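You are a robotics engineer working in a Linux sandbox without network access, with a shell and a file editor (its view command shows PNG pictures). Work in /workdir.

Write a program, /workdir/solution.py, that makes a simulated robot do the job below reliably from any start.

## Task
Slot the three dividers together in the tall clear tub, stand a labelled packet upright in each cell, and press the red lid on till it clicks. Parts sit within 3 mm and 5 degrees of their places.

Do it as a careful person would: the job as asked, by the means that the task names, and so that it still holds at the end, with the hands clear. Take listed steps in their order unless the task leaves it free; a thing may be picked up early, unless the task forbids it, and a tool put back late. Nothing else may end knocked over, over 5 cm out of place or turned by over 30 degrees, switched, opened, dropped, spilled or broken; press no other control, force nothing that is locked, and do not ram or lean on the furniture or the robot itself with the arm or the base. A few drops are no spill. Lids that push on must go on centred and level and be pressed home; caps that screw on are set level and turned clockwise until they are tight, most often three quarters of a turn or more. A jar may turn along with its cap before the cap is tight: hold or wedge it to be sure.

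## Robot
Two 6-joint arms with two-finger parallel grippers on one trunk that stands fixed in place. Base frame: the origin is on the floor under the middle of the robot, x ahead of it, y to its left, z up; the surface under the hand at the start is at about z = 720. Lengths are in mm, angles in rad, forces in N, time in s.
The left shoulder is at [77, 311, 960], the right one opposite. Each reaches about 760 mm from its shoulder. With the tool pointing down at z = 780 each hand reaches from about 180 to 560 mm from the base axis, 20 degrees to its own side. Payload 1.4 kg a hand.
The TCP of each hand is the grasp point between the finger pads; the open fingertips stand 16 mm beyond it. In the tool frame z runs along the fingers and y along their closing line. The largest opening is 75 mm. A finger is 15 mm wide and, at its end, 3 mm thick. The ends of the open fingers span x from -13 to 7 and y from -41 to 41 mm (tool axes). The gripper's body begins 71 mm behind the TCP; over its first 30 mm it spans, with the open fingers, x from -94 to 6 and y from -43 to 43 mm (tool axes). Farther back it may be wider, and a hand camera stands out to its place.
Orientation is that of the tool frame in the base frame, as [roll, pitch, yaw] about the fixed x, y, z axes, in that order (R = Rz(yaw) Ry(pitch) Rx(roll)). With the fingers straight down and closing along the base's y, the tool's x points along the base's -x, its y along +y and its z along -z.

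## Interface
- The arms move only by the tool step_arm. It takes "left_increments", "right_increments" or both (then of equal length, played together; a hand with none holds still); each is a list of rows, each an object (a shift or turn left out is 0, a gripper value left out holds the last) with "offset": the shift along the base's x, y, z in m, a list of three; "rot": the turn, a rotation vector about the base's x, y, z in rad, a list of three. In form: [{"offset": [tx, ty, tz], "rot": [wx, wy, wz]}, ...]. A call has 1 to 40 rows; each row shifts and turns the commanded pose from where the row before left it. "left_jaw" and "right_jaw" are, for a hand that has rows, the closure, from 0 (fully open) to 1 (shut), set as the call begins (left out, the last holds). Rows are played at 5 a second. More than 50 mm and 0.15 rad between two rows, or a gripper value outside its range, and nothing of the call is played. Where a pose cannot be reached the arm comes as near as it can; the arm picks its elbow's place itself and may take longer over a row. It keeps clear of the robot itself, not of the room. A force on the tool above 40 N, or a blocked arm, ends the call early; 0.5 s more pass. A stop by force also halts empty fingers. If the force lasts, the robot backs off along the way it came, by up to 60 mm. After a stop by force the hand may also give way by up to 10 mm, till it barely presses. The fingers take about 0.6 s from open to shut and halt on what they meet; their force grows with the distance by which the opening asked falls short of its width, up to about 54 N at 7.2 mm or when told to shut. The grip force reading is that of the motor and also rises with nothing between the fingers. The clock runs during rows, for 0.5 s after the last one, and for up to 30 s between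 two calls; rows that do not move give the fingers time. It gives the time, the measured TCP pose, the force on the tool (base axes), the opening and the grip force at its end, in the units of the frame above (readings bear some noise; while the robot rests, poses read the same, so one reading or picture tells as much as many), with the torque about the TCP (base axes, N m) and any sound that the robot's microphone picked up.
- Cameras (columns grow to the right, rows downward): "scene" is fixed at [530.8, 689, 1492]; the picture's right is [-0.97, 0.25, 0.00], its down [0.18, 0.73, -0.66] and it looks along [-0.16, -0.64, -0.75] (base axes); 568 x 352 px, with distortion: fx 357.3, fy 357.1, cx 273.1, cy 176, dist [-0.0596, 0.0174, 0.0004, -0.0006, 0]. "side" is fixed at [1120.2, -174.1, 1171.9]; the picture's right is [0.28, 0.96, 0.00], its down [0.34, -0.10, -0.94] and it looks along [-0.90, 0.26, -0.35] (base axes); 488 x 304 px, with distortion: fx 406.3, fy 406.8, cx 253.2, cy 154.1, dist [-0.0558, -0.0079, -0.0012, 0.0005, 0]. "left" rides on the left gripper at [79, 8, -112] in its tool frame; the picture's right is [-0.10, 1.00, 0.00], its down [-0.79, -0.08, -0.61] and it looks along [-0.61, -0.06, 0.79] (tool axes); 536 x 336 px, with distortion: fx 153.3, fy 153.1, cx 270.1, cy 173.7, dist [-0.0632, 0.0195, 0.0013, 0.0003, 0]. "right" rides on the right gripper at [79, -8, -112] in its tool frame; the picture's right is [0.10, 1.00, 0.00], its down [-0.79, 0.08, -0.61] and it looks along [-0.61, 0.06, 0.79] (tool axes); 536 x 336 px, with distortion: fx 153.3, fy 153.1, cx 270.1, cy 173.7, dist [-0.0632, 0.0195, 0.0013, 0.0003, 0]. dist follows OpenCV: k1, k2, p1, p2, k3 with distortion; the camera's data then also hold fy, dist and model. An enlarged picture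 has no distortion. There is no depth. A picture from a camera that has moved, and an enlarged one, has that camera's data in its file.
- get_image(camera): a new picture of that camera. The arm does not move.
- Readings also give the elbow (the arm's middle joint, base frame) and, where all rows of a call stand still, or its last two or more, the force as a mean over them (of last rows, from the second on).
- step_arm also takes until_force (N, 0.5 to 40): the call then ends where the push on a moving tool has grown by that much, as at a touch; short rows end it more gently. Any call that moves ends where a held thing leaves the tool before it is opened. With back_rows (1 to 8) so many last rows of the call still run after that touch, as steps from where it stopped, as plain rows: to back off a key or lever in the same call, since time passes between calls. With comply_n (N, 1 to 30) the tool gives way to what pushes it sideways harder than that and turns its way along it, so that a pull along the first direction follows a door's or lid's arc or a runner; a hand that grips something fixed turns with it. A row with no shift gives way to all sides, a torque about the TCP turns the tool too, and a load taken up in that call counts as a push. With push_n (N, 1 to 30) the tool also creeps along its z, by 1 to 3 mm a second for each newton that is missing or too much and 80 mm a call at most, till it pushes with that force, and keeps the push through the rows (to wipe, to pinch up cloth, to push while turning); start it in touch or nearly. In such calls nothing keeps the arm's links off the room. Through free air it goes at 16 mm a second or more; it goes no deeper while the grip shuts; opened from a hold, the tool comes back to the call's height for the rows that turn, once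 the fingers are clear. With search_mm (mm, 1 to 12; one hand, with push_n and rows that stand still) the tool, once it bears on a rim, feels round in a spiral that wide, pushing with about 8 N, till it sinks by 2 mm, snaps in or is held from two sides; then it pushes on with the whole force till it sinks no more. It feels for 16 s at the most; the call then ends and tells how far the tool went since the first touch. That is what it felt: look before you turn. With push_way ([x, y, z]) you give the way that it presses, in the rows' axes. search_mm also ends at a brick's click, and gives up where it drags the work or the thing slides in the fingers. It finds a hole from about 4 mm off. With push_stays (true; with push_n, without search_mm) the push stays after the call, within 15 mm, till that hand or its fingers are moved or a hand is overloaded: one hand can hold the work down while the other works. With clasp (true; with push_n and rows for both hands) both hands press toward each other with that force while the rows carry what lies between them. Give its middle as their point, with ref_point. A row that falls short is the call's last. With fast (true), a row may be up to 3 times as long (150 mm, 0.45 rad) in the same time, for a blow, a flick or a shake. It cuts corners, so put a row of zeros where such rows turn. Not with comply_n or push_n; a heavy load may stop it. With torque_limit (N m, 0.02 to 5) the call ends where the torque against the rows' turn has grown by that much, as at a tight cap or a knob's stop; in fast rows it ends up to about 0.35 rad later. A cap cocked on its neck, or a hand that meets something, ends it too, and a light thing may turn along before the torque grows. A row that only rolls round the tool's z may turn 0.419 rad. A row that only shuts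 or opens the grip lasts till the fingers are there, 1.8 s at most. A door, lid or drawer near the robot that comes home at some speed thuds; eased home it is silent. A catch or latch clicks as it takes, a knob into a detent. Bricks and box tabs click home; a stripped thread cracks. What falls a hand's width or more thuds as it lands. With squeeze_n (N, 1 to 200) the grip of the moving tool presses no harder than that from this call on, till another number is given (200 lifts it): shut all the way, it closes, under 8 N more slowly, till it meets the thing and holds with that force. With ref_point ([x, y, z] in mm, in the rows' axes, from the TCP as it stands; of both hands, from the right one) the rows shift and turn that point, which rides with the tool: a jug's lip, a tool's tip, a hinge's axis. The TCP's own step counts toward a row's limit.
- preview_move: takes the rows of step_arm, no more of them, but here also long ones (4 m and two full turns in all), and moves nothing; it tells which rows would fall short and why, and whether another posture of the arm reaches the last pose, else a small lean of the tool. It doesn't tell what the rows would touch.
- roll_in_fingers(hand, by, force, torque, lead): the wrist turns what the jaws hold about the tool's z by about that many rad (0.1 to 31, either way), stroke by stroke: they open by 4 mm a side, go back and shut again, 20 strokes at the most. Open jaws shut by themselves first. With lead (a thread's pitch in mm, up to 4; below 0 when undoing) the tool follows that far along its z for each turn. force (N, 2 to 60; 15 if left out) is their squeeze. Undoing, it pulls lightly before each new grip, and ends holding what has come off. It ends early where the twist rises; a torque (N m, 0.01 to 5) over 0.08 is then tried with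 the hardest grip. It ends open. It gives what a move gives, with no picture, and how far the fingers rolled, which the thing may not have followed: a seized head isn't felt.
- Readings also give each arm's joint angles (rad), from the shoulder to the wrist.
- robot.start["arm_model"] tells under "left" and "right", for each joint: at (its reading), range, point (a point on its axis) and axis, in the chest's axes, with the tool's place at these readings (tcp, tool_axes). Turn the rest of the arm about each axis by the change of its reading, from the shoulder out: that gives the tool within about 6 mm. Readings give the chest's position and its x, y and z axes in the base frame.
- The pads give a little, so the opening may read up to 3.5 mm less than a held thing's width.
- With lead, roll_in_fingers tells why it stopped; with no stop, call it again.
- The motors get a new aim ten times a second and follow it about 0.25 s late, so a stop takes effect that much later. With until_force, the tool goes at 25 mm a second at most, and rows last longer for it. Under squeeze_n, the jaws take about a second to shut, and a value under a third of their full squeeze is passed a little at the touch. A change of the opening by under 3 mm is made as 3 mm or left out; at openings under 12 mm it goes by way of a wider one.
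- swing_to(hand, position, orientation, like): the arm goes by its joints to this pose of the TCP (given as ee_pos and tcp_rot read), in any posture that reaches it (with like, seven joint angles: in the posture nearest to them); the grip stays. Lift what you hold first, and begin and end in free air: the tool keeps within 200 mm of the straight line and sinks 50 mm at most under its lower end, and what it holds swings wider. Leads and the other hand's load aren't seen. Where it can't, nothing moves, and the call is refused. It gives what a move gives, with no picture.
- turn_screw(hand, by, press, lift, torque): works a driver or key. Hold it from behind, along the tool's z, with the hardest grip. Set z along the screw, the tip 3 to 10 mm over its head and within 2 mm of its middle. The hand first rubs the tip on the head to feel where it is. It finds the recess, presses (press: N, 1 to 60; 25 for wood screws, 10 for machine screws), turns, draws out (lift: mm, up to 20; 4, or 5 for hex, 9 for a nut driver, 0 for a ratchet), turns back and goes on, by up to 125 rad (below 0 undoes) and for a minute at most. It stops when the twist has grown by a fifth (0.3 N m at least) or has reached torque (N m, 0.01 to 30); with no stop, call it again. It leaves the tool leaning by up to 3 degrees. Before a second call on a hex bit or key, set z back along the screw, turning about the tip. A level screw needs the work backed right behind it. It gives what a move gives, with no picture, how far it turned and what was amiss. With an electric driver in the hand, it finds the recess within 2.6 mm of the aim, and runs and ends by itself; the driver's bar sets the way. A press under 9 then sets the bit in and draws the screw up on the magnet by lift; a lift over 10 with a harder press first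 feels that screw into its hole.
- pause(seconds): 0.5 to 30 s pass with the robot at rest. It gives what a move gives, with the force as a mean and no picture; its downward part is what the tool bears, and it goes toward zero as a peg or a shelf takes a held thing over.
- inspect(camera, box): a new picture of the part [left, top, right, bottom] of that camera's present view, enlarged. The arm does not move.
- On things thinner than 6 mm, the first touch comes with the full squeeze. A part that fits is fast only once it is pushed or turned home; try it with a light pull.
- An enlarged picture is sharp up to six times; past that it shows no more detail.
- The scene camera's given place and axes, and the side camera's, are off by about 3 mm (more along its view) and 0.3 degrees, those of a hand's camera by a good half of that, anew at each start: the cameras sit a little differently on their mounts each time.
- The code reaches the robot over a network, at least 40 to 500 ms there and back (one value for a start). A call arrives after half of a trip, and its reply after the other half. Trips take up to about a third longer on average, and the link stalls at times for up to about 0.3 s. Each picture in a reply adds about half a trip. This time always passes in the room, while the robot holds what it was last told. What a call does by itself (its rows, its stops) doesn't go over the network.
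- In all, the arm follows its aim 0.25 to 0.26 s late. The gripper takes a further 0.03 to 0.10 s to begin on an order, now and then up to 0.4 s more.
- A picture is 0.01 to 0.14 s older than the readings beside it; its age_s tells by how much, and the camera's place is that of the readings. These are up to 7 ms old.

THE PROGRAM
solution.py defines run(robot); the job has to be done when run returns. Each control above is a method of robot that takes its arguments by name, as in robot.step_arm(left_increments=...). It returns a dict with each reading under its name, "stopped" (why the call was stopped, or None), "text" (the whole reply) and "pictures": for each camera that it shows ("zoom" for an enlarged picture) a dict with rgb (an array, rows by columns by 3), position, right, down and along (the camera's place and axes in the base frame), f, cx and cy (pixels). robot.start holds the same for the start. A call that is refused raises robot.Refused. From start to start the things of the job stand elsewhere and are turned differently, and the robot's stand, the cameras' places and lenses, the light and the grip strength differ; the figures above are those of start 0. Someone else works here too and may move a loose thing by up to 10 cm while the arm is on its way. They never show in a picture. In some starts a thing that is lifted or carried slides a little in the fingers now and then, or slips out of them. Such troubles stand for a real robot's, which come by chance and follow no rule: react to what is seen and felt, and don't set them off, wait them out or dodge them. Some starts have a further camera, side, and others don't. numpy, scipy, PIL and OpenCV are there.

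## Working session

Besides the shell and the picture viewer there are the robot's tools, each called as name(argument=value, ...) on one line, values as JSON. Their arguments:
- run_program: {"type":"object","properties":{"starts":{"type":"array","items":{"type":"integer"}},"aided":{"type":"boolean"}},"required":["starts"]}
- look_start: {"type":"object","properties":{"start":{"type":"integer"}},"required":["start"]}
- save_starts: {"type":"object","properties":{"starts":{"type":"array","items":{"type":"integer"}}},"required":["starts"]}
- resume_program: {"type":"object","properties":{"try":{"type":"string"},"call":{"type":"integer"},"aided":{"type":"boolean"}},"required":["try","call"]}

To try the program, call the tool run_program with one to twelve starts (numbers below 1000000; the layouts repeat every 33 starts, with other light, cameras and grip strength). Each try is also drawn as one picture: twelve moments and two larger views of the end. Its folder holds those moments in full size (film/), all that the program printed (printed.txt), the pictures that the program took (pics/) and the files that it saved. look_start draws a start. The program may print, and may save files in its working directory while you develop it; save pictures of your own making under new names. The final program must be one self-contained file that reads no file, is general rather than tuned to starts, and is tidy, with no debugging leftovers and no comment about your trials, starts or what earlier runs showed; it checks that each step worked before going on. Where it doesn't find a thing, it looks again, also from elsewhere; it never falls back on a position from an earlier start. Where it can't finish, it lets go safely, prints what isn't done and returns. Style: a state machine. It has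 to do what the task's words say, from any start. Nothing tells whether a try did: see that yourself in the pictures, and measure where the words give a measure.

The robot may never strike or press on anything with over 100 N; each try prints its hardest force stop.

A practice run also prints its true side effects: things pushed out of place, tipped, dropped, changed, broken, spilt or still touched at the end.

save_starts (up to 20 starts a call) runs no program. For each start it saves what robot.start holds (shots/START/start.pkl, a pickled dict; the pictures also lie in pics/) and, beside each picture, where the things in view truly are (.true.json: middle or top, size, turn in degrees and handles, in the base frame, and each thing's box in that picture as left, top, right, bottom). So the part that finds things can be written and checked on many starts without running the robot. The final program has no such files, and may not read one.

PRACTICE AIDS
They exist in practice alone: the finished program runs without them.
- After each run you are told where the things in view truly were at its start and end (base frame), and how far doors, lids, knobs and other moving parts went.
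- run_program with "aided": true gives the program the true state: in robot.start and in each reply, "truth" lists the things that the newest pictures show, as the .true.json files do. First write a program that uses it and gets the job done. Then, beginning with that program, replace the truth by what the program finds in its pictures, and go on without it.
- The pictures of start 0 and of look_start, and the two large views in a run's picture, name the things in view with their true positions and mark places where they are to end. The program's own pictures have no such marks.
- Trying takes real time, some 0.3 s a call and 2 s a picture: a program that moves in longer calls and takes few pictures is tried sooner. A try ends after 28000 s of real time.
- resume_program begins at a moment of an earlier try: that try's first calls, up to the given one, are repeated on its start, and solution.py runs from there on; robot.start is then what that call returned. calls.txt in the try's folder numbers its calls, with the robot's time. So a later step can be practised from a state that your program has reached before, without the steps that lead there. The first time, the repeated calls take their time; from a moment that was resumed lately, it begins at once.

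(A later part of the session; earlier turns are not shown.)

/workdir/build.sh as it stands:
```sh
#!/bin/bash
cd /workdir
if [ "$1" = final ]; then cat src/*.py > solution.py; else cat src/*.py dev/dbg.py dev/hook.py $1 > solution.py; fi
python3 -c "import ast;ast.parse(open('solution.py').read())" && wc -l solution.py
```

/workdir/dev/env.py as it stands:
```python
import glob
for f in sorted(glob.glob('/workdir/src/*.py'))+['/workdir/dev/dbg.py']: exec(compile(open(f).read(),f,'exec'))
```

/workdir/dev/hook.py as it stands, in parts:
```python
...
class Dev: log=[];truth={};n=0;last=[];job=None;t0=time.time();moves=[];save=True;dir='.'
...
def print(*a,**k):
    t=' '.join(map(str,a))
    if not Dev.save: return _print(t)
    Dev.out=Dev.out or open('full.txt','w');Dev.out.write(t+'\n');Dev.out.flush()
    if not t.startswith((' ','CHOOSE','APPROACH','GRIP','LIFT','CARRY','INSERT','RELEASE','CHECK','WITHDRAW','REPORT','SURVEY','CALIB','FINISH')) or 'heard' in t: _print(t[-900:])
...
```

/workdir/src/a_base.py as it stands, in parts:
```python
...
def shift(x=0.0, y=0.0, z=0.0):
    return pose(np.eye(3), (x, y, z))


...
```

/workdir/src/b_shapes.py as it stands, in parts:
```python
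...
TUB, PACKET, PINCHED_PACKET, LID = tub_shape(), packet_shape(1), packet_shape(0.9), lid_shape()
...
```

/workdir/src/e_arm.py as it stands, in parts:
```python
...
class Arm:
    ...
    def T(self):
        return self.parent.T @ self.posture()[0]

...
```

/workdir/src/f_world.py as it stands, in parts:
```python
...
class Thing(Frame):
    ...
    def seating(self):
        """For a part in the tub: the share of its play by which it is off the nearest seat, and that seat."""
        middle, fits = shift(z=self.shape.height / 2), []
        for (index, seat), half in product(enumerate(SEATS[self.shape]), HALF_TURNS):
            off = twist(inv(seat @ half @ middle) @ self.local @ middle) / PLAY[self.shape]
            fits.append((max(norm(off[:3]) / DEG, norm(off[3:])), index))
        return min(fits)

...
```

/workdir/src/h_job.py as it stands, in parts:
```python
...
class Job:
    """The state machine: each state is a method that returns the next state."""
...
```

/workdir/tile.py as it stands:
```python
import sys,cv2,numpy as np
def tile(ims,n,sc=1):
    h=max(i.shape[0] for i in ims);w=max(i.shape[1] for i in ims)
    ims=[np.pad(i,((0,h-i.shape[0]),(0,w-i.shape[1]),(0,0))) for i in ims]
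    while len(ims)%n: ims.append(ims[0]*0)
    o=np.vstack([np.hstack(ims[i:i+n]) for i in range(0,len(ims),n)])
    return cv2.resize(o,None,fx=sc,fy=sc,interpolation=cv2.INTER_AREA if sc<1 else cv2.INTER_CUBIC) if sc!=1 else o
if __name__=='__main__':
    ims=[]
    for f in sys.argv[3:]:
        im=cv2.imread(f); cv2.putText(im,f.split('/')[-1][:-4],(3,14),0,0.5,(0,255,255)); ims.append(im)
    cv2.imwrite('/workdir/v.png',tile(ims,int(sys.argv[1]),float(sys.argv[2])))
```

```bash
cd /workdir && cat src/g_plan.py src/f_world.py
```

```text
# ---------------------------------------------------------------- which hand takes what, and how

class Handling:
    """The ways to hold a shape: tool poses in its frame with their costs, the opening and the squeeze."""

    def __init__(self, pinches, width, opening, squeeze, leans=(0,)):
        tilts = np.arange(-20, 51, 5)
        self.grasps = np.array([at @ turn(y=-tilt * DEG) @ DOWN for at, _ in pinches for tilt in tilts])
        self.costs = np.array([cost + ((tilt - 12) / 25) ** 2 + (max(0, tilt - 30) / 12) ** 2
                               for _, cost in pinches for tilt in tilts])
        self.width, self.opening, self.squeeze, self.leans = width, opening, squeeze, leans


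HANDLING = {
    SHORT: Handling([(shift(x, 0, 60), abs(x) / 25) for x in (0, -8, -35)], 3, 16, 50),
    LONG: Handling([(shift(x, 0, 60), (x / 50) ** 2) for x in (-46, -38, -30, -24, 18, 24, 30)], 3, 16, 50),
    PACKET: Handling([(shift(x, 0, 88), (x / 14) ** 2) for x in (0, -14)], 3, 24, 12, (0, -7, 7, -14, 14)),
    LID: Handling([(shift(x, 0, 33), (x / 14) ** 2) for x in (0, -16)], 14, 40, 40),
    TUB: Handling([(upright(0, y, 98, 0), 0) for y in (-58.5, 58.5)]
                  + [(upright(71.5, 0, 98, yaw), 0.5) for yaw in (-math.pi / 2, math.pi / 2)], 3, 22, 50)}
PRESSING = Handling([(upright(0, 0, 27, k * math.pi / 4), abs(k) / 2) for k in (0, -1, 1)], 0, 56, 0)
CARRY = TABLE + RIM + 10  # the height of a carried thing's foot
NARROW = 9  # the fingers' spare opening inside the tub
TUB_ROOM = 10
REGRASP, RESTAND, MAKE_ROOM = 6.0, 9.0, 8.0  # costs of a second grip, of moving the tub, of moving a packet aside

Plan = namedtuple("Plan", "cost thing arm approach grasp parent target")


def strain(arm, tools):
    """The cost of tool poses: it rises toward the arm's limits and is infinite beyond them."""
    room = arm.room(tools).min(-1) - 0.06
    return np.where(room > 0, 2 * (1 - room / 0.25).clip(0) ** 2, np.inf)


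def crowding(tools, opening, points):
    """The cost of tool poses (n, 4, 4) for how near the hand comes to the points and the table."""
    solids, costs = gripper(opening), []
    corners = np.concatenate([solid.points for solid in solids])
    for T in tools:
        near = apply(inv(T), points)
        near = near[(np.abs(near) < (115, 60, 210)).all(1)]
        room = min([solid.gap(near).min(initial=99) for solid in solids] + [apply(T, corners)[:, 2].min() - TABLE])
        costs.append(2 * max(0, 1 - (room - 2) / 7) ** 2 if room > 2 else np.inf)
    return np.array(costs)


def reach_costs(arm, poses, grasps):
    """Costs (..., half turn, grasp) of holding a thing at poses (..., 4, 4) and straight above them."""
    poses = poses[..., None, None, :, :]
    raised = poses.copy()
    raised[..., 2, 3] = np.maximum(poses[..., 2, 3] + 20, CARRY)
    holds = HALF_TURNS[:, None] @ grasps
    eased = strain(arm, arm.link.leaned(raised @ holds, raised[..., :3, 3], MOST_EASE))
    return np.maximum(strain(arm, poses @ holds), np.minimum(strain(arm, raised @ holds), eased + 2))


def hold_costs(arm, T, grasps, opening, points):
    """Like reach_costs for one pose, with the obstacles counted."""
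    costs = reach_costs(arm, T, grasps)
    able = np.isfinite(costs)
    costs[able] += crowding((T @ HALF_TURNS[:, None] @ grasps)[able], opening, points)
    return costs


def opening_for(thing):
    way = HANDLING[thing.shape]
    return way.width + NARROW if thing.parent and thing.T[2, 3] < TABLE + 10 else way.opening


def pick_options(arm, thing, points):
    """For each grasp: the cost of taking the thing so, the tool's approach and its hold, in the thing's frame."""
    way, top = HANDLING[thing.shape], shift(z=thing.shape.height - 8)
    leaning = np.array([top @ turn(x=lean * DEG) @ inv(top) @ way.grasps for lean in way.leans])
    costs = np.array([hold_costs(arm, thing.T, grasps, opening_for(thing), points) + abs(lean) / 3
                      for grasps, lean in zip(leaning, way.leans)])
    each = np.arange(len(way.grasps))
    lean, half = np.divmod(costs.reshape(-1, len(each)).argmin(0), 2)
    return costs[lean, half, each] + way.costs, HALF_TURNS[half] @ leaning[lean, each], HALF_TURNS[half] @ way.grasps


@lru_cache(None)
def seat_crowding(shape, index):
    """Crowding (half turn, grasp) of a seat by the tub and the short divider."""
    way = HANDLING[shape]
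    points = np.r_[TUB.skin, apply(SEATS[SHORT][0], SHORT.skin)] if shape is LONG else TUB.skin
    tools = shift(z=TABLE) @ SEATS[shape][index] @ HALF_TURNS[:, None] @ way.grasps
    return crowding(tools.reshape(-1, 4, 4), way.width, points + (0, 0, TABLE)).reshape(2, -1)


def seat_costs(arms, tubs, shape, index):
    """Costs (tub pose, arm, grasp) of holding a part in a seat."""
    return np.stack([(reach_costs(arm, tubs @ SEATS[shape][index], HANDLING[shape].grasps)
                      + seat_crowding(shape, index)).min(1) for arm in arms], 1)


def pairings(world, tubs, shape):
    """Costs (tub pose, free seat, loose part) of seating the parts in one go, and of doing it as best may be.

    Only a single pose of the tub counts as an obstacle to picking them up.
    """
    skin = apply(tubs[0], TUB.skin if len(tubs) == 1 else TUB.skin[:0])
    take = np.array([[pick_options(arm, part, np.r_[world.obstacles(part, world.tub), skin])[0] for arm in world.arms]
                     for part in world.loose(shape)])
    put = np.stack([seat_costs(world.arms, tubs, shape, index) for index in world.free_seats(shape)], 1)
    direct = (put[:, :, None] + take).min((3, 4))
    twice = (put + HANDLING[shape].costs).min((2, 3))[:, :, None] + take.min((1, 2)) + REGRASP
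    return direct, np.minimum(direct, twice if shape in (PACKET, LID) else 100).clip(None, 100)


def outlook(world, tubs):
    """For each pose of the tub, the cost of seating all loose parts."""
    return np.sum([[costs[linear_sum_assignment(costs)].sum() for costs in pairings(world, tubs, shape)[1]]
                   for shape in filter(world.loose, SEATS)], 0)


def footprints(shape, poses):
    span = np.linspace(-0.5, 0.5, 9)
    foot = np.array(list(product(span * shape.length, span * shape.width, [5])))
    return foot @ poses[:, :3, :3].transpose(0, 2, 1) + poses[:, None, :3, 3]


def clearance(shape, poses, other):
    return other.form.bulk.gap(apply(inv(other.T), footprints(shape, poses))).min(1)


def free_places(world, shape, spots, others, room, overhang=0):
    """Upright poses at the spots (x, y, z), within the working area, that leave that much room to the others."""
    poses = np.array([upright(*spot, k * math.pi / 12) for spot in spots for k in range(12)])
    poses = poses[world.area.gap(footprints(shape, poses)).max(1) < overhang]
    for other in others:
        poses = poses[clearance(shape, poses, other) > room]
    return poses


def best_plan(world, thing, parent, targets, extras=0.0):
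    """The cheapest way to bring the thing to one of the targets (poses on parent, with extra costs), or None."""
    best, way, points = None, HANDLING[thing.shape], world.obstacles(thing)
    for arm in world.arms:
        take, approaches, holds = pick_options(arm, thing, points)
        for target, extra in zip(targets, np.broadcast_to(extras, len(targets))):
            costs = take + hold_costs(arm, parent.T @ target if parent else target, holds, way.width, points) + extra
            half, k = np.unravel_index(costs.argmin(), costs.shape)
            if costs[half, k] < (best.cost if best else np.inf):
                best = Plan(costs[half, k], thing, arm, approaches[k], holds[k], parent, target @ HALF_TURNS[half])
    return best


def plan_staging(world, part, tub, indices):
    """A move to a place on the table from where a new grip can bring the part to one of the seats of a tub there."""
    way, others = HANDLING[part.shape], [Ghost(TUB, tub), *world.others(part, world.rest)]
    places = free_places(world, part.shape, world.spots(25), others + [world.rest], 25)
    if part.shape is LID:
        on_rest = apply(world.rest.T, list(product((-20, 0, 20), (-15, 0, 15), [REST_TOP])))
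        places = np.concatenate([places, free_places(world, LID, on_rest, others, 15, overhang=40)])
    points = np.r_[world.obstacles(part, world.tub), apply(tub, TUB.skin)]
    put = np.min([[hold_costs(arm, tub @ SEATS[part.shape][index], way.grasps, way.width, points)
                   for arm in world.arms] for index in indices], (0, 2))
    reach = np.stack([reach_costs(arm, places, way.grasps).min(1) for arm in world.arms], 1)
    onward = (reach + put + way.costs).min((1, 2))
    there = (reach + [pick_options(arm, part, world.obstacles(part))[0] for arm in world.arms]).min((1, 2))
    likely = np.argsort(there + onward)[:12]
    return best_plan(world, part, None, places[likely], onward[likely])


def plan_restanding(world):
    """A move of the tub, or first of a packet in its way, where that makes the rest of the job much easier."""
    tub, packets = world.tub, [packet for packet in world.packets if not packet.parent]
    places = free_places(world, TUB, world.spots(15), world.others(tub, *world.inside(tub), *packets), TUB_ROOM)
    places = np.concatenate([[tub.T], places[norm((places - tub.T)[:, :3, 3]) < 200]])
    moves = RESTAND + norm((places - tub.T)[:, :3, 3]) / 100
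    moves += sum(MAKE_ROOM * (clearance(TUB, places, packet) <= TUB_ROOM) for packet in packets)
    staying, totals = outlook(world, places[:1])[0], moves + outlook(world, places)
    ranked = np.array([(k, *places[k, :2, 3], yaw_of(places[k])) for k in np.argsort(totals) if totals[k] < staying])
    likely = [int(row[0]) for row in distinct(ranked, (0, 1, 1, 60), 25, 15)]
    totals[likely] = [moves[k] + outlook(world, places[[k]])[0] for k in likely]
    better = [k for k in likely if totals[k] < staying]
    plan = best_plan(world, tub, None, places[better], totals[better])
    for packet in packets if plan else ():
        if clearance(TUB, plan.target[None], packet) <= TUB_ROOM:
            return plan_staging(world, packet, plan.target, world.free_seats(PACKET))
    return plan


def plan_reseating(world, part):
    return best_plan(world, part, world.tub, [SEATS[part.shape][part.seating()[1]]])


def plan_seating(world, shape):
    """The next move for the parts of a shape: one that sits badly, else by the best sharing of the seats."""
    for part in world.loose(shape):
        if part.parent is world.tub:
            return plan_reseating(world, part)
    (direct,), (costs,) = pairings(world, world.tub.T[None], shape)
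    for i, k in sorted(zip(*linear_sum_assignment(costs)), key=lambda pair: costs[pair]):
        part, index = world.loose(shape)[k], world.free_seats(shape)[i]
        plans = [best_plan(world, part, world.tub, [SEATS[shape][index]])]
        if shape in (PACKET, LID) and (direct[i, k] > costs[i, k] or not plans[0]):
            plans.insert(0, plan_staging(world, part, world.tub.T, [index]))
        if any(plans):
            return next(filter(None, plans))
    return None


def plan_pressing(world):
    """The hand, astride the lid's handle, that can press on the lid with the shortest lever, or None."""
    lid, way = world.lid, PRESSING
    costs = np.array([hold_costs(arm, lid.T, way.grasps, way.opening, world.obstacles(lid, *world.inside(world.tub)))
                      + way.costs + norm(lid.T[:2, 3] - arm.link.base[:2]) / 50 for arm in world.arms])
    side, half, k = np.unravel_index(costs.argmin(), costs.shape)
    grasp = HALF_TURNS[half] @ way.grasps[k]
    plan = Plan(costs.min(), lid, world.arms[side], grasp, grasp, world.tub, SEATS[LID][0])
    return plan if np.isfinite(plan.cost) else None


# ---------------------------------------------------------------- the things on the table

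class Camera(Frame):
    """A camera, fixed in the room or riding on an arm."""

    def __init__(self, robot, name, belief, arm=None):
        self.robot, self.name, self.lens = robot, name, robot.start["pictures"][name]
        self.mount = (inv(read_pose(robot.start, name)) if arm else np.eye(4)) @ camera_pose(self.lens)
        super().__init__(belief, self.mount, (0.2, 0.2, 0.2, 1.8, 1.8, 3) if arm else (0.3, 0.3, 0.3, 3, 3, 6), arm)

    def view(self, points):
        """An enlarged picture of the points, or None if they are out of sight."""
        local, lens = apply(inv(self.T), points), self.lens
        slopes = local[:, :2] / np.maximum(local[:, 2:], 10)
        spread = np.minimum((slopes ** 2).sum(1, keepdims=True), 1)
        pixels = slopes * (1 + lens.get("dist", [0])[0] * spread) * lens["f"] + (lens["cx"], lens["cy"])
        size = np.array(lens["rgb"].shape[1::-1])
        M = motion(self, self.T)[:2]
        margin = 3 + 2 * lens["f"] * math.sqrt(np.trace(M @ self.belief.covariance @ M.T))
        low, high = (pixels.min(0) - margin).clip(0, size), (pixels.max(0) + margin).clip(0, size)
        if (high - low).min() < 6:
            return None
        half = size * max(((high - low) / size).max(), 1 / 6) / 2
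        middle = ((low + high) / 2).clip(half, size - half)
        frame = np.rint(np.r_[middle - half, middle + half]).astype(int).tolist()
        return View(self.robot.inspect(camera=self.name, box=frame)["pictures"]["zoom"], self)


class Thing(Frame):
    """A part of the job; it stands on the table, sits in another thing or is held by an arm."""

    def __init__(self, belief, shape):
        super().__init__(belief, np.eye(4), (0, 0))
        self.shape, self.found, self.seat = shape, False, None

    @property
    def form(self):
        return PINCHED_PACKET if self.shape is PACKET and isinstance(self.parent, Arm) else self.shape

    def corners(self):
        return apply(self.T, self.shape.bulk.points)

    def seating(self):
        """For a part in the tub: the share of its play by which it is off the nearest seat, and that seat."""
        middle, fits = shift(z=self.shape.height / 2), []
        for (index, seat), half in product(enumerate(SEATS[self.shape]), HALF_TURNS):
            off = twist(inv(seat @ half @ middle) @ self.local @ middle) / PLAY[self.shape]
            fits.append((max(norm(off[:3]) / DEG, norm(off[3:])), index))
        return min(fits)

    def stand(self, T):
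        lean = 0.8 if self.shape in (PACKET, LID) else 0.2
        self.put(T, doubt((lean, lean, 3, 4, 4, lean)))

    def unsettle(self, scale):
        """Allows for a nudge, or a slide in the fingers, since the thing was last seen."""
        if isinstance(self.parent, Arm):
            give, swing = {PACKET: (0.5, 0.5), TUB: (0.5, 2)}.get(self.shape, (0.05, 2))
            self.loosen(doubt(scale * np.array([give, swing, give, 2, 0.05, 2]), inv(self.local)[:3, 3]))
        elif self.parent:
            self.loosen(doubt(scale * np.array([0.2, 0.05, 0.1, 0.3, 0.2, 0.05])))
        else:
            self.loosen(doubt(scale * np.array([0, 0, 1.5, 2, 2, 0])))


Ghost = namedtuple("Ghost", "form T")
BENCH = [(230, 650, y, y + 315) for y in (-480, -165, 150)]  # all that the arms reach, in three regions
FAR_SIDE = 490  # the x beyond which a packet may stand among other things
SEEN, CLEARLY_SEEN = 0.4, 0.55  # shares of an outline that lie on edges


class World:
    """The arms, cameras and things, and the looking that keeps the belief about them true."""

    def __init__(self, robot):
        self.belief = belief = Belief()
        self.arms = []
        self.arms += [Arm(robot, side, belief, self.arms) for side in ("right", "left")]
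        self.cameras = [Camera(robot, "scene", belief)] + [Camera(robot, a.side, belief, a) for a in self.arms]
        self.tub, self.rest, self.lid = (Thing(belief, shape) for shape in (TUB, REST, LID))
        self.dividers = [Thing(belief, shape) for shape, _ in RACKED]
        self.packets = [Thing(belief, PACKET) for _ in SEATS[PACKET]]
        self.parts = [*self.dividers, *self.packets, self.lid]
        self.base, self.area = Frame(belief, np.eye(4), (0, 0)), None
        for divider, (_, slot) in zip(self.dividers, RACKED):
            divider.put(slot, doubt((0.5, 0.05, 0.2, 0.5, 0.3, 0.05)), self.rest)

    def others(self, *things):
        return [t for t in (self.tub, self.rest, *self.parts) if t.found and t not in things]

    def inside(self, holder):
        return [part for part in self.parts if part.parent is holder]

    def loose(self, shape):
        return [part for part in self.parts if part.shape is shape and part.seat is None]

    def free_seats(self, shape):
        return sorted(set(range(len(SEATS[shape]))) - {part.seat for part in self.parts if part.shape is shape})

    def mark_area(self):
        """Notes where things may be put down: between those of the job, short of the far side's clutter."""
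        corners = [(min(x, FAR_SIDE) if t.shape is PACKET else x, y) for t in self.others() for x, y, _ in t.corners()]
        self.area = Solid([(x + a, y + b, z) for x, y in corners
                           for a, b, z in product((-10, 10), (-10, 10), (0, TABLE + RIM))])

    def spots(self, step):
        (x0, y0, _), (x1, y1, _) = self.area.points.min(0), self.area.points.max(0)
        return product(np.arange(x0, x1, step), np.arange(y0, y1, step), [TABLE])

    def obstacles(self, *ignored):
        chest = apply(shift(50, 0, 800), walls(250, 870, 65))
        return np.concatenate([chest[chest[:, 0] > 100]] + [apply(t.T, t.shape.skin) for t in self.others(*ignored)])

    def sightings(self, views, things):
        result = []
        for view in views:
            robot = [(gripper(round(arm.gap))[:-2], arm) for arm in self.arms]
            robot += [(arm.limbs(), self.base) for arm in self.arms if arm is not view.camera.parent]
            result += [Sighting(view, thing, robot + [(t.shape.opaque, t) for t in self.others(thing)])
                       for thing in things]
        return result

    def look(self, things, cameras=None, enough=SEEN):
        """Measures the things anew; returns those that are not where they were believed to be."""
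        points = np.concatenate([thing.corners() for thing in things])
        views = [view for view in (camera.view(points) for camera in cameras or self.cameras) if view]
        movable = dict.fromkeys(things + [t.parent for t in things if isinstance(t.parent, Thing)])
        before, taken = self.belief.save(), {part: part.T[:3, 3] for part in self.parts if part.found}

        def mistaken(thing):
            return thing in self.parts and any(norm(thing.T[:3, 3] - taken[t]) < 10 for t in taken if t is not thing)

        def attempt(doubted):
            self.belief.restore(before)
            for thing in movable:
                thing.unsettle(4 if any(thing in (t, t.parent) for t in doubted) else 1)
            prior, sightings = self.belief.save(), self.sightings(views, things)
            match(self.belief, sightings)
            sightings = [s for s in sightings if not mistaken(s.thing)]
            return merit(sightings) - 5 * len(doubted), sightings, prior, self.belief.mean - prior[0]

        def share(thing):
            return support([s for s in best[1] if s.thing is thing]) - 0.1 * (thing is self.tub and not thing.parent)

        best = attempt([])
        doubted = [t for t in things if share(t) < CLEARLY_SEEN and t.seat is None]
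        if doubted:
            best = max(best, attempt(doubted), key=lambda result: result[0])
        missing, (_, sightings, prior, change) = [t for t in things if share(t) < enough], best
        self.belief.restore(prior)
        fit(self.belief, [s for s in sightings if s.thing not in missing and support([s]) > 0.3], change, (2, 1.5, 1.2))
        return missing

    def sweep(self, thing, region, cameras):
        """Upright poses in the region (x from, to, y from, to) where the thing's outline shows: score, x, y, yaw."""
        x_range, y_range = np.reshape(region, (2, 2))
        corners = np.array(list(product(x_range + (-40, 40), y_range + (-40, 40), (TABLE, TABLE + RIM))))
        views = [view for view in (camera.view(corners) for camera in cameras) if view]
        grid = np.array(list(product(range(-50, 51, 5), range(-50, 51, 5), [0])))
        steps = [(grid @ view.camera.T[:3, :3]).T[..., None].astype(np.float32) for view in views]
        shape = rest_shape([(d.shape, d.local) for d in self.inside(thing)]) if thing is self.rest else thing.shape
        found = []
        for x, y, yaw in product(np.arange(*x_range, 105) + 52, np.arange(*y_range, 105) + 52,
                                 np.arange(0, math.pi, min(0.2, 14 / shape.length))):
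            total = np.zeros(len(grid))
            for view, step in zip(views, steps):
                sighting = Sighting(view, Ghost(shape, upright(x, y, TABLE, yaw)))
                if shape is not TUB:
                    sighting.cull()
                place, _, run, normal = sighting.outline(120)
                across, down, depth = step + place.T[:, None].astype(np.float32)
                columns, rows = view.centre[0] + view.f * across / depth, view.centre[1] + view.f * down / depth
                total += view.score(shape, columns, rows, run, normal, 2) / (worth(run).sum() + 2)
            found += [(total[k], x + grid[k, 0], y + grid[k, 1], yaw) for k in np.argsort(-total)[:12]]
        return found

    def seek(self, things, regions, cameras=None):
        """Searches the regions for lost things of one shape; tells whether all were found."""
        things, cameras = list(things), cameras or self.cameras
        found = np.array([row for region in regions for row in self.sweep(things[0], region, cameras)])
        for other in self.others():
            if not other.parent:
                middles = found[:, 1:] * (1, 1, 0) + (0, 0, TABLE + 10)
                found = found[other.shape.bulk.gap(apply(inv(other.T), middles)) > 8]
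        for score, x, y, yaw in distinct(found[np.argsort(-found[:, 0])], (0, 1, 1, 0), 25, len(things) + 3):
            if not things or score < 0.05 * len(cameras):
                break
            thing = things[0]
            thing.stand(upright(x, y, TABLE, yaw))
            group = [thing] + self.inside(thing)
            shown = group[1:] if thing is self.rest else group[:1]
            for member in group:
                member.found = True
            if len(self.look(shown, cameras)) < len(shown):
                things.pop(0)
            else:
                for member in group:
                    member.found = False
        return not things
```

```bash
cd /workdir && cat src/a_base.py src/b_shapes.py
```

```text
"""Slots three dividers together in the tub, stands a packet in each cell and presses the lid on till it clicks.

The parts are found and followed by fitting their outlines to enlarged pictures. One belief holds the poses of all
things, cameras and arms, so every look also corrects the arms' readings. The job itself is a state machine (Job):

    survey -> calibrate -> choose -> approach -> grip -> lift -> carry -> insert -> release -> withdraw -> check

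From check it goes back to choose, and on to press and finish once every part is seated. Troubles lead to retrieve
(a part got away), follow_tub (the tub was moved), recover (a move ended early) or abandon (the job can't be done).

Lengths are in mm, angles in rad and forces in N; a pose is a 4 x 4 matrix.
"""

import math
from collections import Counter, namedtuple
from functools import lru_cache
from itertools import product

import cv2
import numpy as np
from scipy.linalg import block_diag
from scipy.optimize import linear_sum_assignment
from scipy.spatial import ConvexHull
from scipy.spatial.transform import Rotation

# ---------------------------------------------------------------- rigid motions

DEG = math.pi / 180


def rot(vector):
    return cv2.Rodrigues(np.array(vector, float))[0]


def rotvec(R):
    return Rotation.from_matrix(R).as_rotvec()


def pose(R, p):
    T = np.eye(4)
    T[:3, :3], T[:3, 3] = R, p
    return T


def shift(x=0.0, y=0.0, z=0.0):
    return pose(np.eye(3), (x, y, z))


def turn(x=0.0, y=0.0, z=0.0):
    return pose(rot((x, y, z)), (0, 0, 0))


def inv(T):
    return pose(T[:3, :3].T, -T[:3, :3].T @ T[:3, 3])


def apply(T, points):
    return np.asarray(points, float) @ T[:3, :3].T + T[:3, 3]


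def twist(T):
    """A pose as six numbers: rotation vector, then shift."""
    return np.r_[rotvec(T[:3, :3]), T[:3, 3]]


def untwist(x):
    return pose(rot(x[:3]), x[3:])


def yaw_of(T):
    return math.atan2(T[1, 0], T[0, 0])


def upright(x, y, z, yaw):
    return shift(x, y, z) @ turn(z=yaw)


def norm(v):
    return np.linalg.norm(v, axis=-1)


# ---------------------------------------------------------------- shapes

class Solid:
    """A convex body, for sight lines and clearances."""

    def __init__(self, points):
        hull = ConvexHull(np.array(points, float))
        self.points = hull.points[hull.vertices]
        self.planes = np.unique(np.round(hull.equations, 5), axis=0)

    def gap(self, points):
        return (points @ self.planes[:, :3].T + self.planes[:, 3]).max(-1)


def hidden(solids, eye, points, margin):
    """Which points the solids, grown by margin, hide from the eye."""
    result = np.zeros(len(points), bool)
    for solid in solids:
        near = solid.planes[:, :3] @ eye + solid.planes[:, 3] - margin
        rate = solid.planes[:, :3] @ (points - eye).T + 1e-9
        t = -near[:, None] / rate
        result |= np.where(rate < 0, t, 0).max(0).clip(0) < np.where(rate > 0, t, 1).min(0).clip(None, 1)
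    return result


def box(x, y, z):
    return Solid(list(product(x, y, z)))


def loft(rings, step):
    """Edges of the body through rings of corners, each counter-clockwise as seen from the next.

    Each row is a short piece of edge: middle, half its run, and the normals of its two faces.
    """
    rings = np.array(rings, float)
    along = np.roll(rings, -1, 1) - rings
    sides = np.cross(along[:-1] + along[1:], np.diff(rings, axis=0))
    cap = np.cross(rings[0], np.roll(rings[0], -1, 0)).sum(0) * np.ones_like(rings[:1])
    faces = np.concatenate([-cap, sides, cap])
    faces /= norm(faces)[..., None]
    rows = []
    for k, i in product(range(len(rings)), range(rings.shape[1])):
        edges = [(along[k, i], faces[k, i], faces[k + 1, i])]
        if k + 1 < len(rings):
            run = rings[k + 1, i] - rings[k, i]
            if np.cross(faces[k + 1, i - 1], faces[k + 1, i]) @ run > 0:
                edges.append((run, faces[k + 1, i - 1], faces[k + 1, i]))
        for run, first, second in edges:
            n = max(1, round(norm(run) / step))
            rows += [[rings[k, i] + run * (j + 0.5) / n, run / (2 * n), first, second] for j in range(n)]
    return np.array(rows)


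def rounded(length, width, radius, z):
    """A ring of corners round a level rectangle with rounded corners."""
    angles = np.arange(4)[:, None] * math.pi / 2 + np.linspace(0, math.pi / 2, 4)
    signs = np.array([[1, 1], [-1, 1], [-1, -1], [1, -1]])
    return [(sx * (length / 2 - radius) + radius * math.cos(a), sy * (width / 2 - radius) + radius * math.sin(a), z)
            for (sx, sy), arc in zip(signs, angles) for a in arc]


def plate(outline, thickness, step):
    """Edges of an upright plate whose (x, z) outline runs counter-clockwise."""
    return loft([[(x, y, z) for x, z in outline] for y in (thickness / 2, -thickness / 2)], step)


def moved(T, edges):
    edges = edges @ T[:3, :3].T
    edges[:, 0] += T[:3, 3]
    return edges


def centred(length, width, top, bottom=0):
    return box((-length / 2, length / 2), (-width / 2, width / 2), (bottom, top))


def walls(length, width, top):
    """Points all over the upright sides of a box."""
    ring = [(x, s * width / 2) for s in (-1, 1) for x in np.linspace(-length / 2, length / 2, 2 + length // 6)]
    ring += [(s * length / 2, y) for s in (-1, 1) for y in np.linspace(-width / 2, width / 2, 2 + width // 6)[1:-1]]
    return np.array([(x, y, z) for x, y in ring for z in np.arange(top, max(0, top - 60), -18)])


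class Shape:
    """A part: its edges, the colour channel in which it outshines its ground, what it hides, and its skin.

    Its origin is the middle of its foot and x its length; half a turn about z leaves it the same.
    """

    def __init__(self, name, size, edges, channel, contrast, opaque, skin):
        self.name, (self.length, self.width, self.height) = name, size
        self.edges, self.channel, self.contrast = np.concatenate(edges), channel, contrast
        self.bulk, self.opaque, self.skin = centred(*size), opaque, np.concatenate(skin)


TABLE = 720
FLOOR, RIB_TOP, RIM = 4.3, 79, 99.7  # heights in the tub
CHANNEL = 19.5  # from the tub's middle to a long divider's channel
REST_TOP = 29
HALF_TURNS = np.array([np.eye(4), turn(z=math.pi)])


def tub_shape():
    """The clear tub, known by its outline and the ribs of its channels."""
    edges, ribs = [loft([rounded(142, 116, 5.7, 0), rounded(146, 120, 7.7, 3.7), rounded(146, 120, 7.7, RIM)], 7)], []
    section = [(2.3, FLOOR), (5.2, FLOOR), (5.2, RIB_TOP), (2.3, RIB_TOP - 5)]
    rib = plate(section, 5, 7)
    channels = [shift(y=54.5)] + [shift(67.5, y) @ turn(z=math.pi / 2) for y in (-CHANNEL, CHANNEL)]
    for side, channel, cheek in product(HALF_TURNS, channels, HALF_TURNS):
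        T = side @ channel @ cheek
        edges.append(moved(T, rib[rib[:, 0, 2] > FLOOR + 1]))
        ribs.append(Solid(apply(T, [(x, y, z) for x, z in section for y in (-2.5, 2.5)])))
    return Shape("tub", (146, 120, 100), edges, "pale", 8, ribs, [walls(142, 116, RIM)] + [r.points for r in ribs])


def divider_shape(name, length, lower_slots, upper_slots):
    def side(slots):
        notch = [(-4, 0), (-2.1, 3), (-2.1, 32), (2.1, 32), (2.1, 3), (4, 0)]
        return ([(3 - length / 2, 0)] + [(s + x, z) for s in slots for x, z in notch]
                + [(length / 2 - 3, 0), (length / 2, 3)])

    outline = side(lower_slots) + [(-x, 64 - z) for x, z in side(upper_slots)]
    return Shape(name, (length, 3, 64), [plate(outline, 3, 6)], "pale", 20,
                 [Solid([(x, y, z) for x, z in outline for y in (-1.5, 1.5)])], [walls(length, 3, 64)])


def packet_shape(fullness):
    """The clear packet, known by the label on each face."""
    corners = np.array([(-17.3, -9.5, 49.5), (17.3, -9.5, 49.5), (17.3, -2.7, 67.6), (-17.3, -2.7, 67.6)])
    label = loft(np.array([corners + (0, 0.02, 0), corners]) * (1, fullness, 1), 4)
    section = (9, 0), (12, 20), (11.5, 38), (9.5, 49.5), (1.1, 72)
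    pouch = Solid([(x, s * y, z) for x in (-26, 26) for s in (-fullness, fullness) for y, z in section])
    return Shape("packet", (58, 25, 88), [moved(T, label) for T in HALF_TURNS], "yellow", 25,
                 [pouch, centred(52, 1, 84, 50)], [walls(58, 3, 88), walls(58, 25, 50)])


def lid_shape():
    slab = [rounded(153.7, 127.7, 10.7, 0), rounded(153.7, 127.7, 10.7, 11), rounded(151.5, 125.5, 9.6, 12.1)]
    return Shape("lid", (154, 128, 32), [loft(slab, 7)], "red", 15,
                 [Solid(np.concatenate(slab)), centred(70, 14, 32)], [walls(154, 128, 12), walls(70, 14, 32)])


TUB, PACKET, PINCHED_PACKET, LID = tub_shape(), packet_shape(1), packet_shape(0.9), lid_shape()
SHORT = divider_shape("short divider", 112, [], [-CHANNEL, CHANNEL])
LONG = divider_shape("long divider", 138, [0], [])
RACKED = [(SHORT, shift(z=14)), (LONG, shift(0, -28, 14)), (LONG, shift(0, 28, 14))]

# The places in the tub, in the order of the job, and how far off a part may sit: turns (deg), then shifts.
SEATS = {SHORT: [upright(0, 0, FLOOR, math.pi / 2)],
         LONG: [shift(0, y, FLOOR) for y in (-CHANNEL, CHANNEL)],
         PACKET: [shift(x, y, FLOOR) for x in (-35.75, 35.75) for y in (-39, 0, 39)],
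         LID: [shift(z=RIM - 8.6)]}
PLAY = {SHORT: (4, 4, 4, 9, 2.7, 2.7), LONG: (4, 4, 4, 9, 2.7, 2.7),
        PACKET: (5, 5, 5, 3, 3, 3), LID: (1.5, 1.5, 2, 4, 4, 4)}
SAFE_SHARE = 0.7  # of a packet's play; the rest is left for errors of sight


def rest_shape(dividers):
    """The wooden rest, known by the dividers (shape, pose) that stand in it."""
    wood = [centred(110, 80, 14)] + [box((-50, 50), (y - 8.3, y + 8.3), (14, REST_TOP)) for y in (-28, 0, 28)]
    return Shape("divider rest", (138, 80, 78), [LONG.edges[:0]] + [moved(T, shape.edges) for shape, T in dividers],
                 "pale", 20, wood + [Solid(apply(T, shape.opaque[0].points)) for shape, T in dividers],
                 [walls(110, 80, REST_TOP)])


REST = rest_shape([])
```

```bash
cd /workdir && timeout 570 python3 t3.py 3 > t3_4.txt; diff <(sed 's/ [0-9.]*s$//' t3_3.txt) <(sed 's/ [0-9.]*s$//' t3_4.txt); wc -l t3_4.txt
```

```text
33 t3_4.txt
```

```bash
cd /workdir && cat > var/reseat.py <<'EOF'
Dev.save=True
SEEN_ONCE=set();RNG=np.random.default_rng(5)
_goal=Job.goal;BIAS={}
def goal(self,height=0.0):
    t=self.plan.thing;G=_goal(self,height)
    if t.shape is PACKET and self.plan.parent is self.world.tub and t not in SEEN_ONCE:
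        if t not in BIAS: BIAS[t]=(RNG.choice([-1,1])*RNG.uniform(0,2.5),RNG.choice([-1,1])*RNG.uniform(2,3.5),0);print('INJECT bias',np.round(BIAS[t],1))
        if height<60: G=shift(*(self.world.tub.T[:3,:3]@BIAS[t]))@G
    return G
Job.goal=goal
_judge=Job.judge
def judge(self,t):
    _judge(self,t)
    if t.parent is self.world.tub:
        print('JUDGED',t.shape.name,np.round(t.seating(),2),'seat',t.seat,'tries',self.tries['pick up',t])
        if t not in SEEN_ONCE and t.shape is not PACKET and Dev.log[0][2]['right_ee_pos'][0]*10%2<1: t.seat=None;print('INJECT unseat')
        SEEN_ONCE.add(t)
Job.judge=judge
EOF
./build.sh var/reseat.py; cat truth.py; cat measure.py; cat src/e_arm.py
```

```text
1777 solution.py
"""true misfit of every part in the tub frame at the end of aided runs"""
import sys,glob,pickle,numpy as np,math
S={'short divider':[(0,0)],'long divider':[(0,19.5),(0,-19.5)],'red tub lid':[(0,0)],'yellow label packet':[(x,y) for x in(-35.75,35.75) for y in(-39,0,39)]}
Z={'short divider':756,'long divider':756,'red tub lid':827,'yellow label packet':768}
A=[]
for d in sorted(sum([glob.glob('runs/%s*'%a) for a in sys.argv[1:]],[])):
    log=pickle.load(open(d+'/log.pkl','rb'));T={}
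    for e in log[::-1]:
        if e and e[0]=='inspect':
            for t in e[2].get('truth') or []: T[t['name'],tuple(t['centre'])]=t
        elif T: break
    T=list(T.values());tub=[t for t in T if t['name']=='tall clear tub']
    if not tub: print(d,'no truth');continue
    tub=tub[0];c=np.mean([t['centre'][:2] for t in T if t['name'] in('tall clear tub','red tub lid','short divider','long divider') and np.hypot(*np.subtract(t['centre'],tub['centre'])[:2])<25],0)
    yaw=tub['yaw']+np.mean([(t['yaw']-tub['yaw']+45)%90-45 for t in T if t['name'] in('tall clear tub','red tub lid','short divider','long divider')]) if 'yaw' in tub else 0
    a=math.radians(yaw);R=np.array([[math.cos(a),math.sin(a)],[-math.sin(a),math.cos(a)]]);o=''
    for t in T:
        if t['name'] in S:
            p=R@(np.array(t['centre'][:2])-c);k=min(S[t['name']],key=lambda s:np.hypot(*(p-s)));e=(p-k)*np.where(np.array(k)<0,-1,1);dz=t['centre'][2]-Z[t['name']]
            if 'packet' in t['name']: A.append(e);o+=' %.1f'%np.hypot(*e)
            if np.hypot(*e)>2.9 or dz or (t.get('tilt') or 0)>3: o+='<<%s %s dz %s tilt %s>>'%(t['name'],e.round(1),dz,t.get('tilt'))
    print(d[5:],o)
A=np.array(A);print(len(A),'mean',A.mean(0).round(2),'std',A.std(0).round(2))
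"""rows: start | tub x y yaw | short | long | long | 6 packets | lid  (x y yaw each)"""
import sys,numpy as np,math
S=[[(0,0)]]+[[(0,19.5),(0,-19.5)]]*2+[[(x,y) for x in(-35.75,35.75) for y in(-39,0,39)]]*6+[[(0,0)]]
for l in sys.stdin:
    v=l.split();A=np.array(v[1:],float).reshape(11,3);c=A[[0,1,2,3,10],:2].mean(0)
    yaw=A[0,2]+((A[[0,1,2,3,10],2]-A[0,2]+45)%90-45).mean();a=math.radians(yaw);R=np.array([[math.cos(a),math.sin(a)],[-math.sin(a),math.cos(a)]])
    E=[min((np.hypot(*(R@(p[:2]-c)-s)),s) for s in ss) for p,ss in zip(A[1:],S)]
    print(v[0],'dividers %.1f'%max(e[0] for e in E[:3]),'packets',' '.join('%.1f'%e[0] for e in E[3:9]),'cells',len({e[1] for e in E[3:9]}),'lid %.1f'%E[9][0],'turn %.1f'%np.abs((A[1:,2]-yaw+45)%90-45).max())


# ---------------------------------------------------------------- moving a soft arm

class Stopped(Exception):
    """A move ended early."""


class Arm:
    """One arm, and the frame of its tool as it truly stands.

    The readings are off by the base's place, joint offsets, the wrist's sag, the first joint's slack and a
    rest that changes with posture; the belief learns these from the hand's camera. Each joint is aimed ahead of its
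    goal by what its friction holds it back.
    """

    REST_DOUBT = np.diag(np.square([0.1, 0.06, 0.06, 0.12, 0.12, 0.12])) * DEG ** 2
    LEADS = np.array([[-6.5, -28, -19, -14, -11, -9], [6.5, 22, 13, 11.5, 11, 9]]) * 1e-3
    STIFFNESS = np.repeat([80e3, 12e3], 3)

    def __init__(self, robot, side, belief, both):
        self.robot, self.side, self.belief, self.both = robot, side, belief, both
        self.link = Linkage(robot.start["arm_model"][side], np.round(robot.start["chest position"]))
        self.parent = Frame(belief, np.eye(4), (0, 0))
        self.parent.loosen(doubt((1, 1, 0, 10, 10, 6), self.link.base))
        fixed = belief.extend(np.diag(np.square([0.6, 0.5, 0.6, 2.5, 2.5, 2.5, 0.1, 0.1, 0.04])) * DEG ** 2)
        belief.mean[fixed][6:] = np.array([0.54, 0.56, -0.19]) * DEG
        self.rest = belief.extend(self.REST_DOUBT)
        self.span = slice(fixed.start, self.rest.stop)
        self.slack, self.gap, self.reply, self.known = 0.0, 75.0, robot.start, (None,)
        self.command, self.learnt, self.sounds = read_pose(robot.start, side), np.zeros((2, 6)), ""
        out = np.sign(self.link.base[1])
        self.post = shift(290, 360 * out, 1020) @ turn(z=-60 * DEG * out) @ turn(y=-30 * DEG) @ DOWN
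        for x, y, z in (400, 80, 800), (450, 280, 780), (300, 280, 950):
            self.q = self.link.inverse(shift(x, y * out, z) @ DOWN)
            belief.confine(motion(self, self.T)[3:], (4, 5, 3))
        self.q = self.link.inverse(self.command)

    def joints(self, tools):
        return self.link.inverse(inv(self.parent.T) @ tools)

    def tool(self, q):
        return self.parent.T @ self.link.forward(q)[0]

    def room(self, tools):
        """How far each joint is from its nearer end at these poses, both truly and as it is read."""
        q = np.array([self.link.inverse(tools) - (0, 0, 0.12, 0, 0, 0), self.joints(tools) - self.error(self.q)])
        return np.minimum(q - self.link.low, self.link.high - q).min(0)

    def error_terms(self, q, slack):
        """The matrix that turns the arm's part of the belief into the errors of its joint readings."""
        T, axes, points = self.link.forward(q)
        terms = np.c_[np.eye(6), np.zeros((6, 3)), np.eye(6)]
        terms[[3, 4], [6, 7]] = -0.012 * np.cross(axes[3:5], apply(T, HAND_MIDDLE) - points[3:5])[:, 2]
        terms[0, 8] = slack
        return terms

    def error(self, q, slack=0.0):
        return self.error_terms(q, slack) @ self.belief.mean[self.span]

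    def angles(self):
        return self.q + self.error(self.q, self.slack)

    def posture(self):
        """The believed pose of the tool, the basis of its errors, and the places of the joints."""
        errors = self.belief.mean[self.span]
        key = self.q.tobytes(), errors.tobytes()
        if key != self.known[0]:
            terms = self.error_terms(self.q, self.slack)
            T, axes, points = self.link.forward(self.q + terms @ errors)
            twists = np.c_[axes @ T[:3, :3], np.cross(axes, T[:3, 3] - points) @ T[:3, :3]]
            self.known = key, T, twists.T @ terms, points
        return self.known[1:]

    @property
    def T(self):
        return self.parent.T @ self.posture()[0]

    @property
    def basis(self):
        return self.posture()[1]

    @property
    def gripping(self):
        return self.gap > 0.8 and self.reply[self.side + "_grasp_force"] > 4

    def limbs(self):
        """Rough solids of the arm, for what it hides from the cameras."""
        joints, cube = apply(self.parent.T, self.posture()[2]), np.array(list(product((-36, 36), repeat=3)))
        motor = joints[4] + 70 * np.sign(joints[4] - self.link.base) * np.abs(self.link.forward(self.q)[1][4])
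        return [Solid(np.r_[a + cube, b + cube]) for a, b in zip(joints[:5], [*joints[1:5], motor])]

    def note(self, reply):
        """Takes in new readings; an idle arm creeps, too."""
        q = (self.link.inverse(read_pose(reply, self.side)) + np.array(reply[self.side + "_joint angles"])[JOINTS]) / 2
        keep = math.exp(-0.02 - norm(q - self.q) / 0.5)
        self.belief.fade(self.rest, keep, (1 - keep ** 2) * self.REST_DOUBT)
        self.learnt = math.sqrt(keep) * self.learnt.clip(-0.02, 0.02)
        self.slack, self.q = float(np.clip(self.slack + (q - self.q)[0] / 0.0035, -1, 1)), q
        self.reply, self.gap = reply, reply[self.side + "_finger_gap"]

    def call(self, rows, **options):
        reply = self.robot.step_arm(**{self.side + "_increments": rows}, **options)
        self.sounds += reply.get("heard", "")
        for arm in self.both:
            arm.note(reply)
        if reply["stopped"]:
            self.command = read_pose(reply, self.side)
            raise Stopped

    def play(self, aims):
        """Sends joint aims as rows of tool steps, rounded as the robot takes them."""
        rows, poses = [], [self.command]
        for aim in aims:
            for T in line(poses[-1], self.link.forward(aim)[0], 45, 0.14):
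                R, p = poses[-1][:3, :3], poses[-1][:3, 3]
                offset, swing = np.round([(T[:3, 3] - p) / 1000, rotvec(T[:3, :3] @ R.T)], 4)
                poses.append(pose(rot(swing) @ R, p + 1000 * offset))
                rows.append({"offset": offset.tolist(), "rot": swing.tolist()})
        for first in range(0, len(rows), 40):
            self.call(rows[first:first + 40])
            self.command = poses[min(first + 40, len(rows))]

    def leads(self, q):
        """How far ahead each joint must be aimed to go back and forth; the shoulder's friction grows with reach."""
        lever = norm((apply(self.link.forward(q)[0], HAND_MIDDLE) - self.link.base)[:2])
        return self.LEADS * (1, (lever + 50) / 500, 1, 1, 1, 1) + self.learnt

    def follow(self, goals, learn=0.0):
        """Leads the joints through true angles; in free air it may learn from what they miss the last by."""
        ways = np.diff([self.angles(), *goals], axis=0)
        ways = np.sign(ways) * (np.abs(ways) * len(goals) > 0.001)
        readings = [goal - self.error(goal, way[0] or self.slack) for goal, way in zip(goals, ways)]
        readings = np.clip(readings, self.link.low, self.link.high - 0.02)
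        aims = [q + (self.leads(q) * [1 - way, 1 + way]).mean(0)
                for q, way in zip([self.q, *readings], [ways[0], *ways])]
        self.play(aims + aims[-1:] * 2)
        short = (readings[-1] - self.q).clip(-0.01, 0.01)
        self.learnt += learn * short * (0.75 * np.abs(ways[-1]) + np.outer((-0.25, 0.25), ways[-1]))

    def eased(self, tool, points):
        """A tool pose, leaning about points (tool frame) where the elbow or the wrist would be near its end."""
        pivot = apply(tool, points).mean(0)
        leans = np.array([self.link.leaned(tool, pivot, angle) for angle in np.linspace(0, MOST_EASE, 29)])
        return leans[self.room(leans)[:, 2:4].min(1).clip(None, 0.04).argmax()]

    def slide(self, tool, points=TIPS, stride=10, gently=0):
        """Goes in a straight line, the first mm of it gently: the wrist trails the more, the faster it goes."""
        poses = line(self.T, tool, 2, 0.01)
        self.follow([self.joints(self.eased(T, points)) for k, T in enumerate(poses)
                     if 2 * k < gently or (len(poses) - 1 - k) % (stride // 2) == 0])

    def travel(self, tool, load, floor):
        """Swings to a pose, with the hand and the load's corners (tool frame) kept above floor."""
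        corners = np.concatenate([load] + [solid.points for solid in gripper(round(self.gap))])
        start, end = self.angles(), self.joints(tool)
        steps, path = 2 + int(np.abs(end - start) @ (1.5, 1.5, 1, 1, 1, 0.7) / 0.14), []
        for k in range(1, steps):
            q = start + (end - start) * (k - 0.5) / (steps - 1)
            while apply(self.tool(q), corners)[:, 2].min() < floor + min(22, 10 * k, 10 * (steps - k)):
                q[1] -= 0.005
            path.append(q)
        self.follow(path + [end], learn=0.15)

    def miss(self, tool, points):
        """How far points (tool frame) are at most from where the pose would put them: sideways and upward."""
        apart = apply(self.T, points) - apply(self.eased(tool, points), points)
        return norm(apart[:, :2]).max(), apart[:, 2].max()

    def settle(self, tool, points, within=1.0, leeway=4.0):
        """Nudges as few joints as will bring points (tool frame) over their places, at about their height."""
        goal = self.joints(self.eased(tool, points))
        for _ in range(5):
            aside, above = self.miss(tool, points)
            if aside < within and abs(above) < leeway:
                break
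            T, axes, centres = self.link.forward(self.angles())
            J = np.c_[70 * axes, np.cross(axes, apply(T, points).mean(0) - centres) * (1, 1, within / leeway)].T
            wanted = J @ (goal - self.angles())
            steps = np.linalg.pinv(J * np.array(list(product((0, 1), repeat=6)))[1:, None]) @ wanted
            scatter = (np.abs(steps) > 1e-9) * (0.0012 + 0.1 * np.abs(steps)) * norm(J.T)
            best = np.hypot(norm(steps @ J.T - wanted), norm(scatter)).argmin()
            self.follow([self.angles() + steps[best]], learn=0.5)

    def bear_down(self, force):
        """Winds up the joints' springs till the fingertips push straight down that hard, and unwinds them."""
        T, axes, centres = self.link.forward(self.angles())
        bends = -force * np.cross(axes, apply(T, TIPS.mean(0)) - centres)[:, 2] / self.STIFFNESS
        bends += bends.clip(*self.leads(self.q))
        ramp = np.linspace(0, 1, 11)
        self.play(self.q + np.outer(np.r_[ramp, np.ones(6), ramp[::-1], 0], bends))

    def jaws(self, opening, squeeze=30):
        self.call([{"offset": [0, 0, 0]}] * (3 if opening else 7),
                  **{self.side + "_jaw": 1 - opening / 75}, squeeze_n=squeeze)
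```

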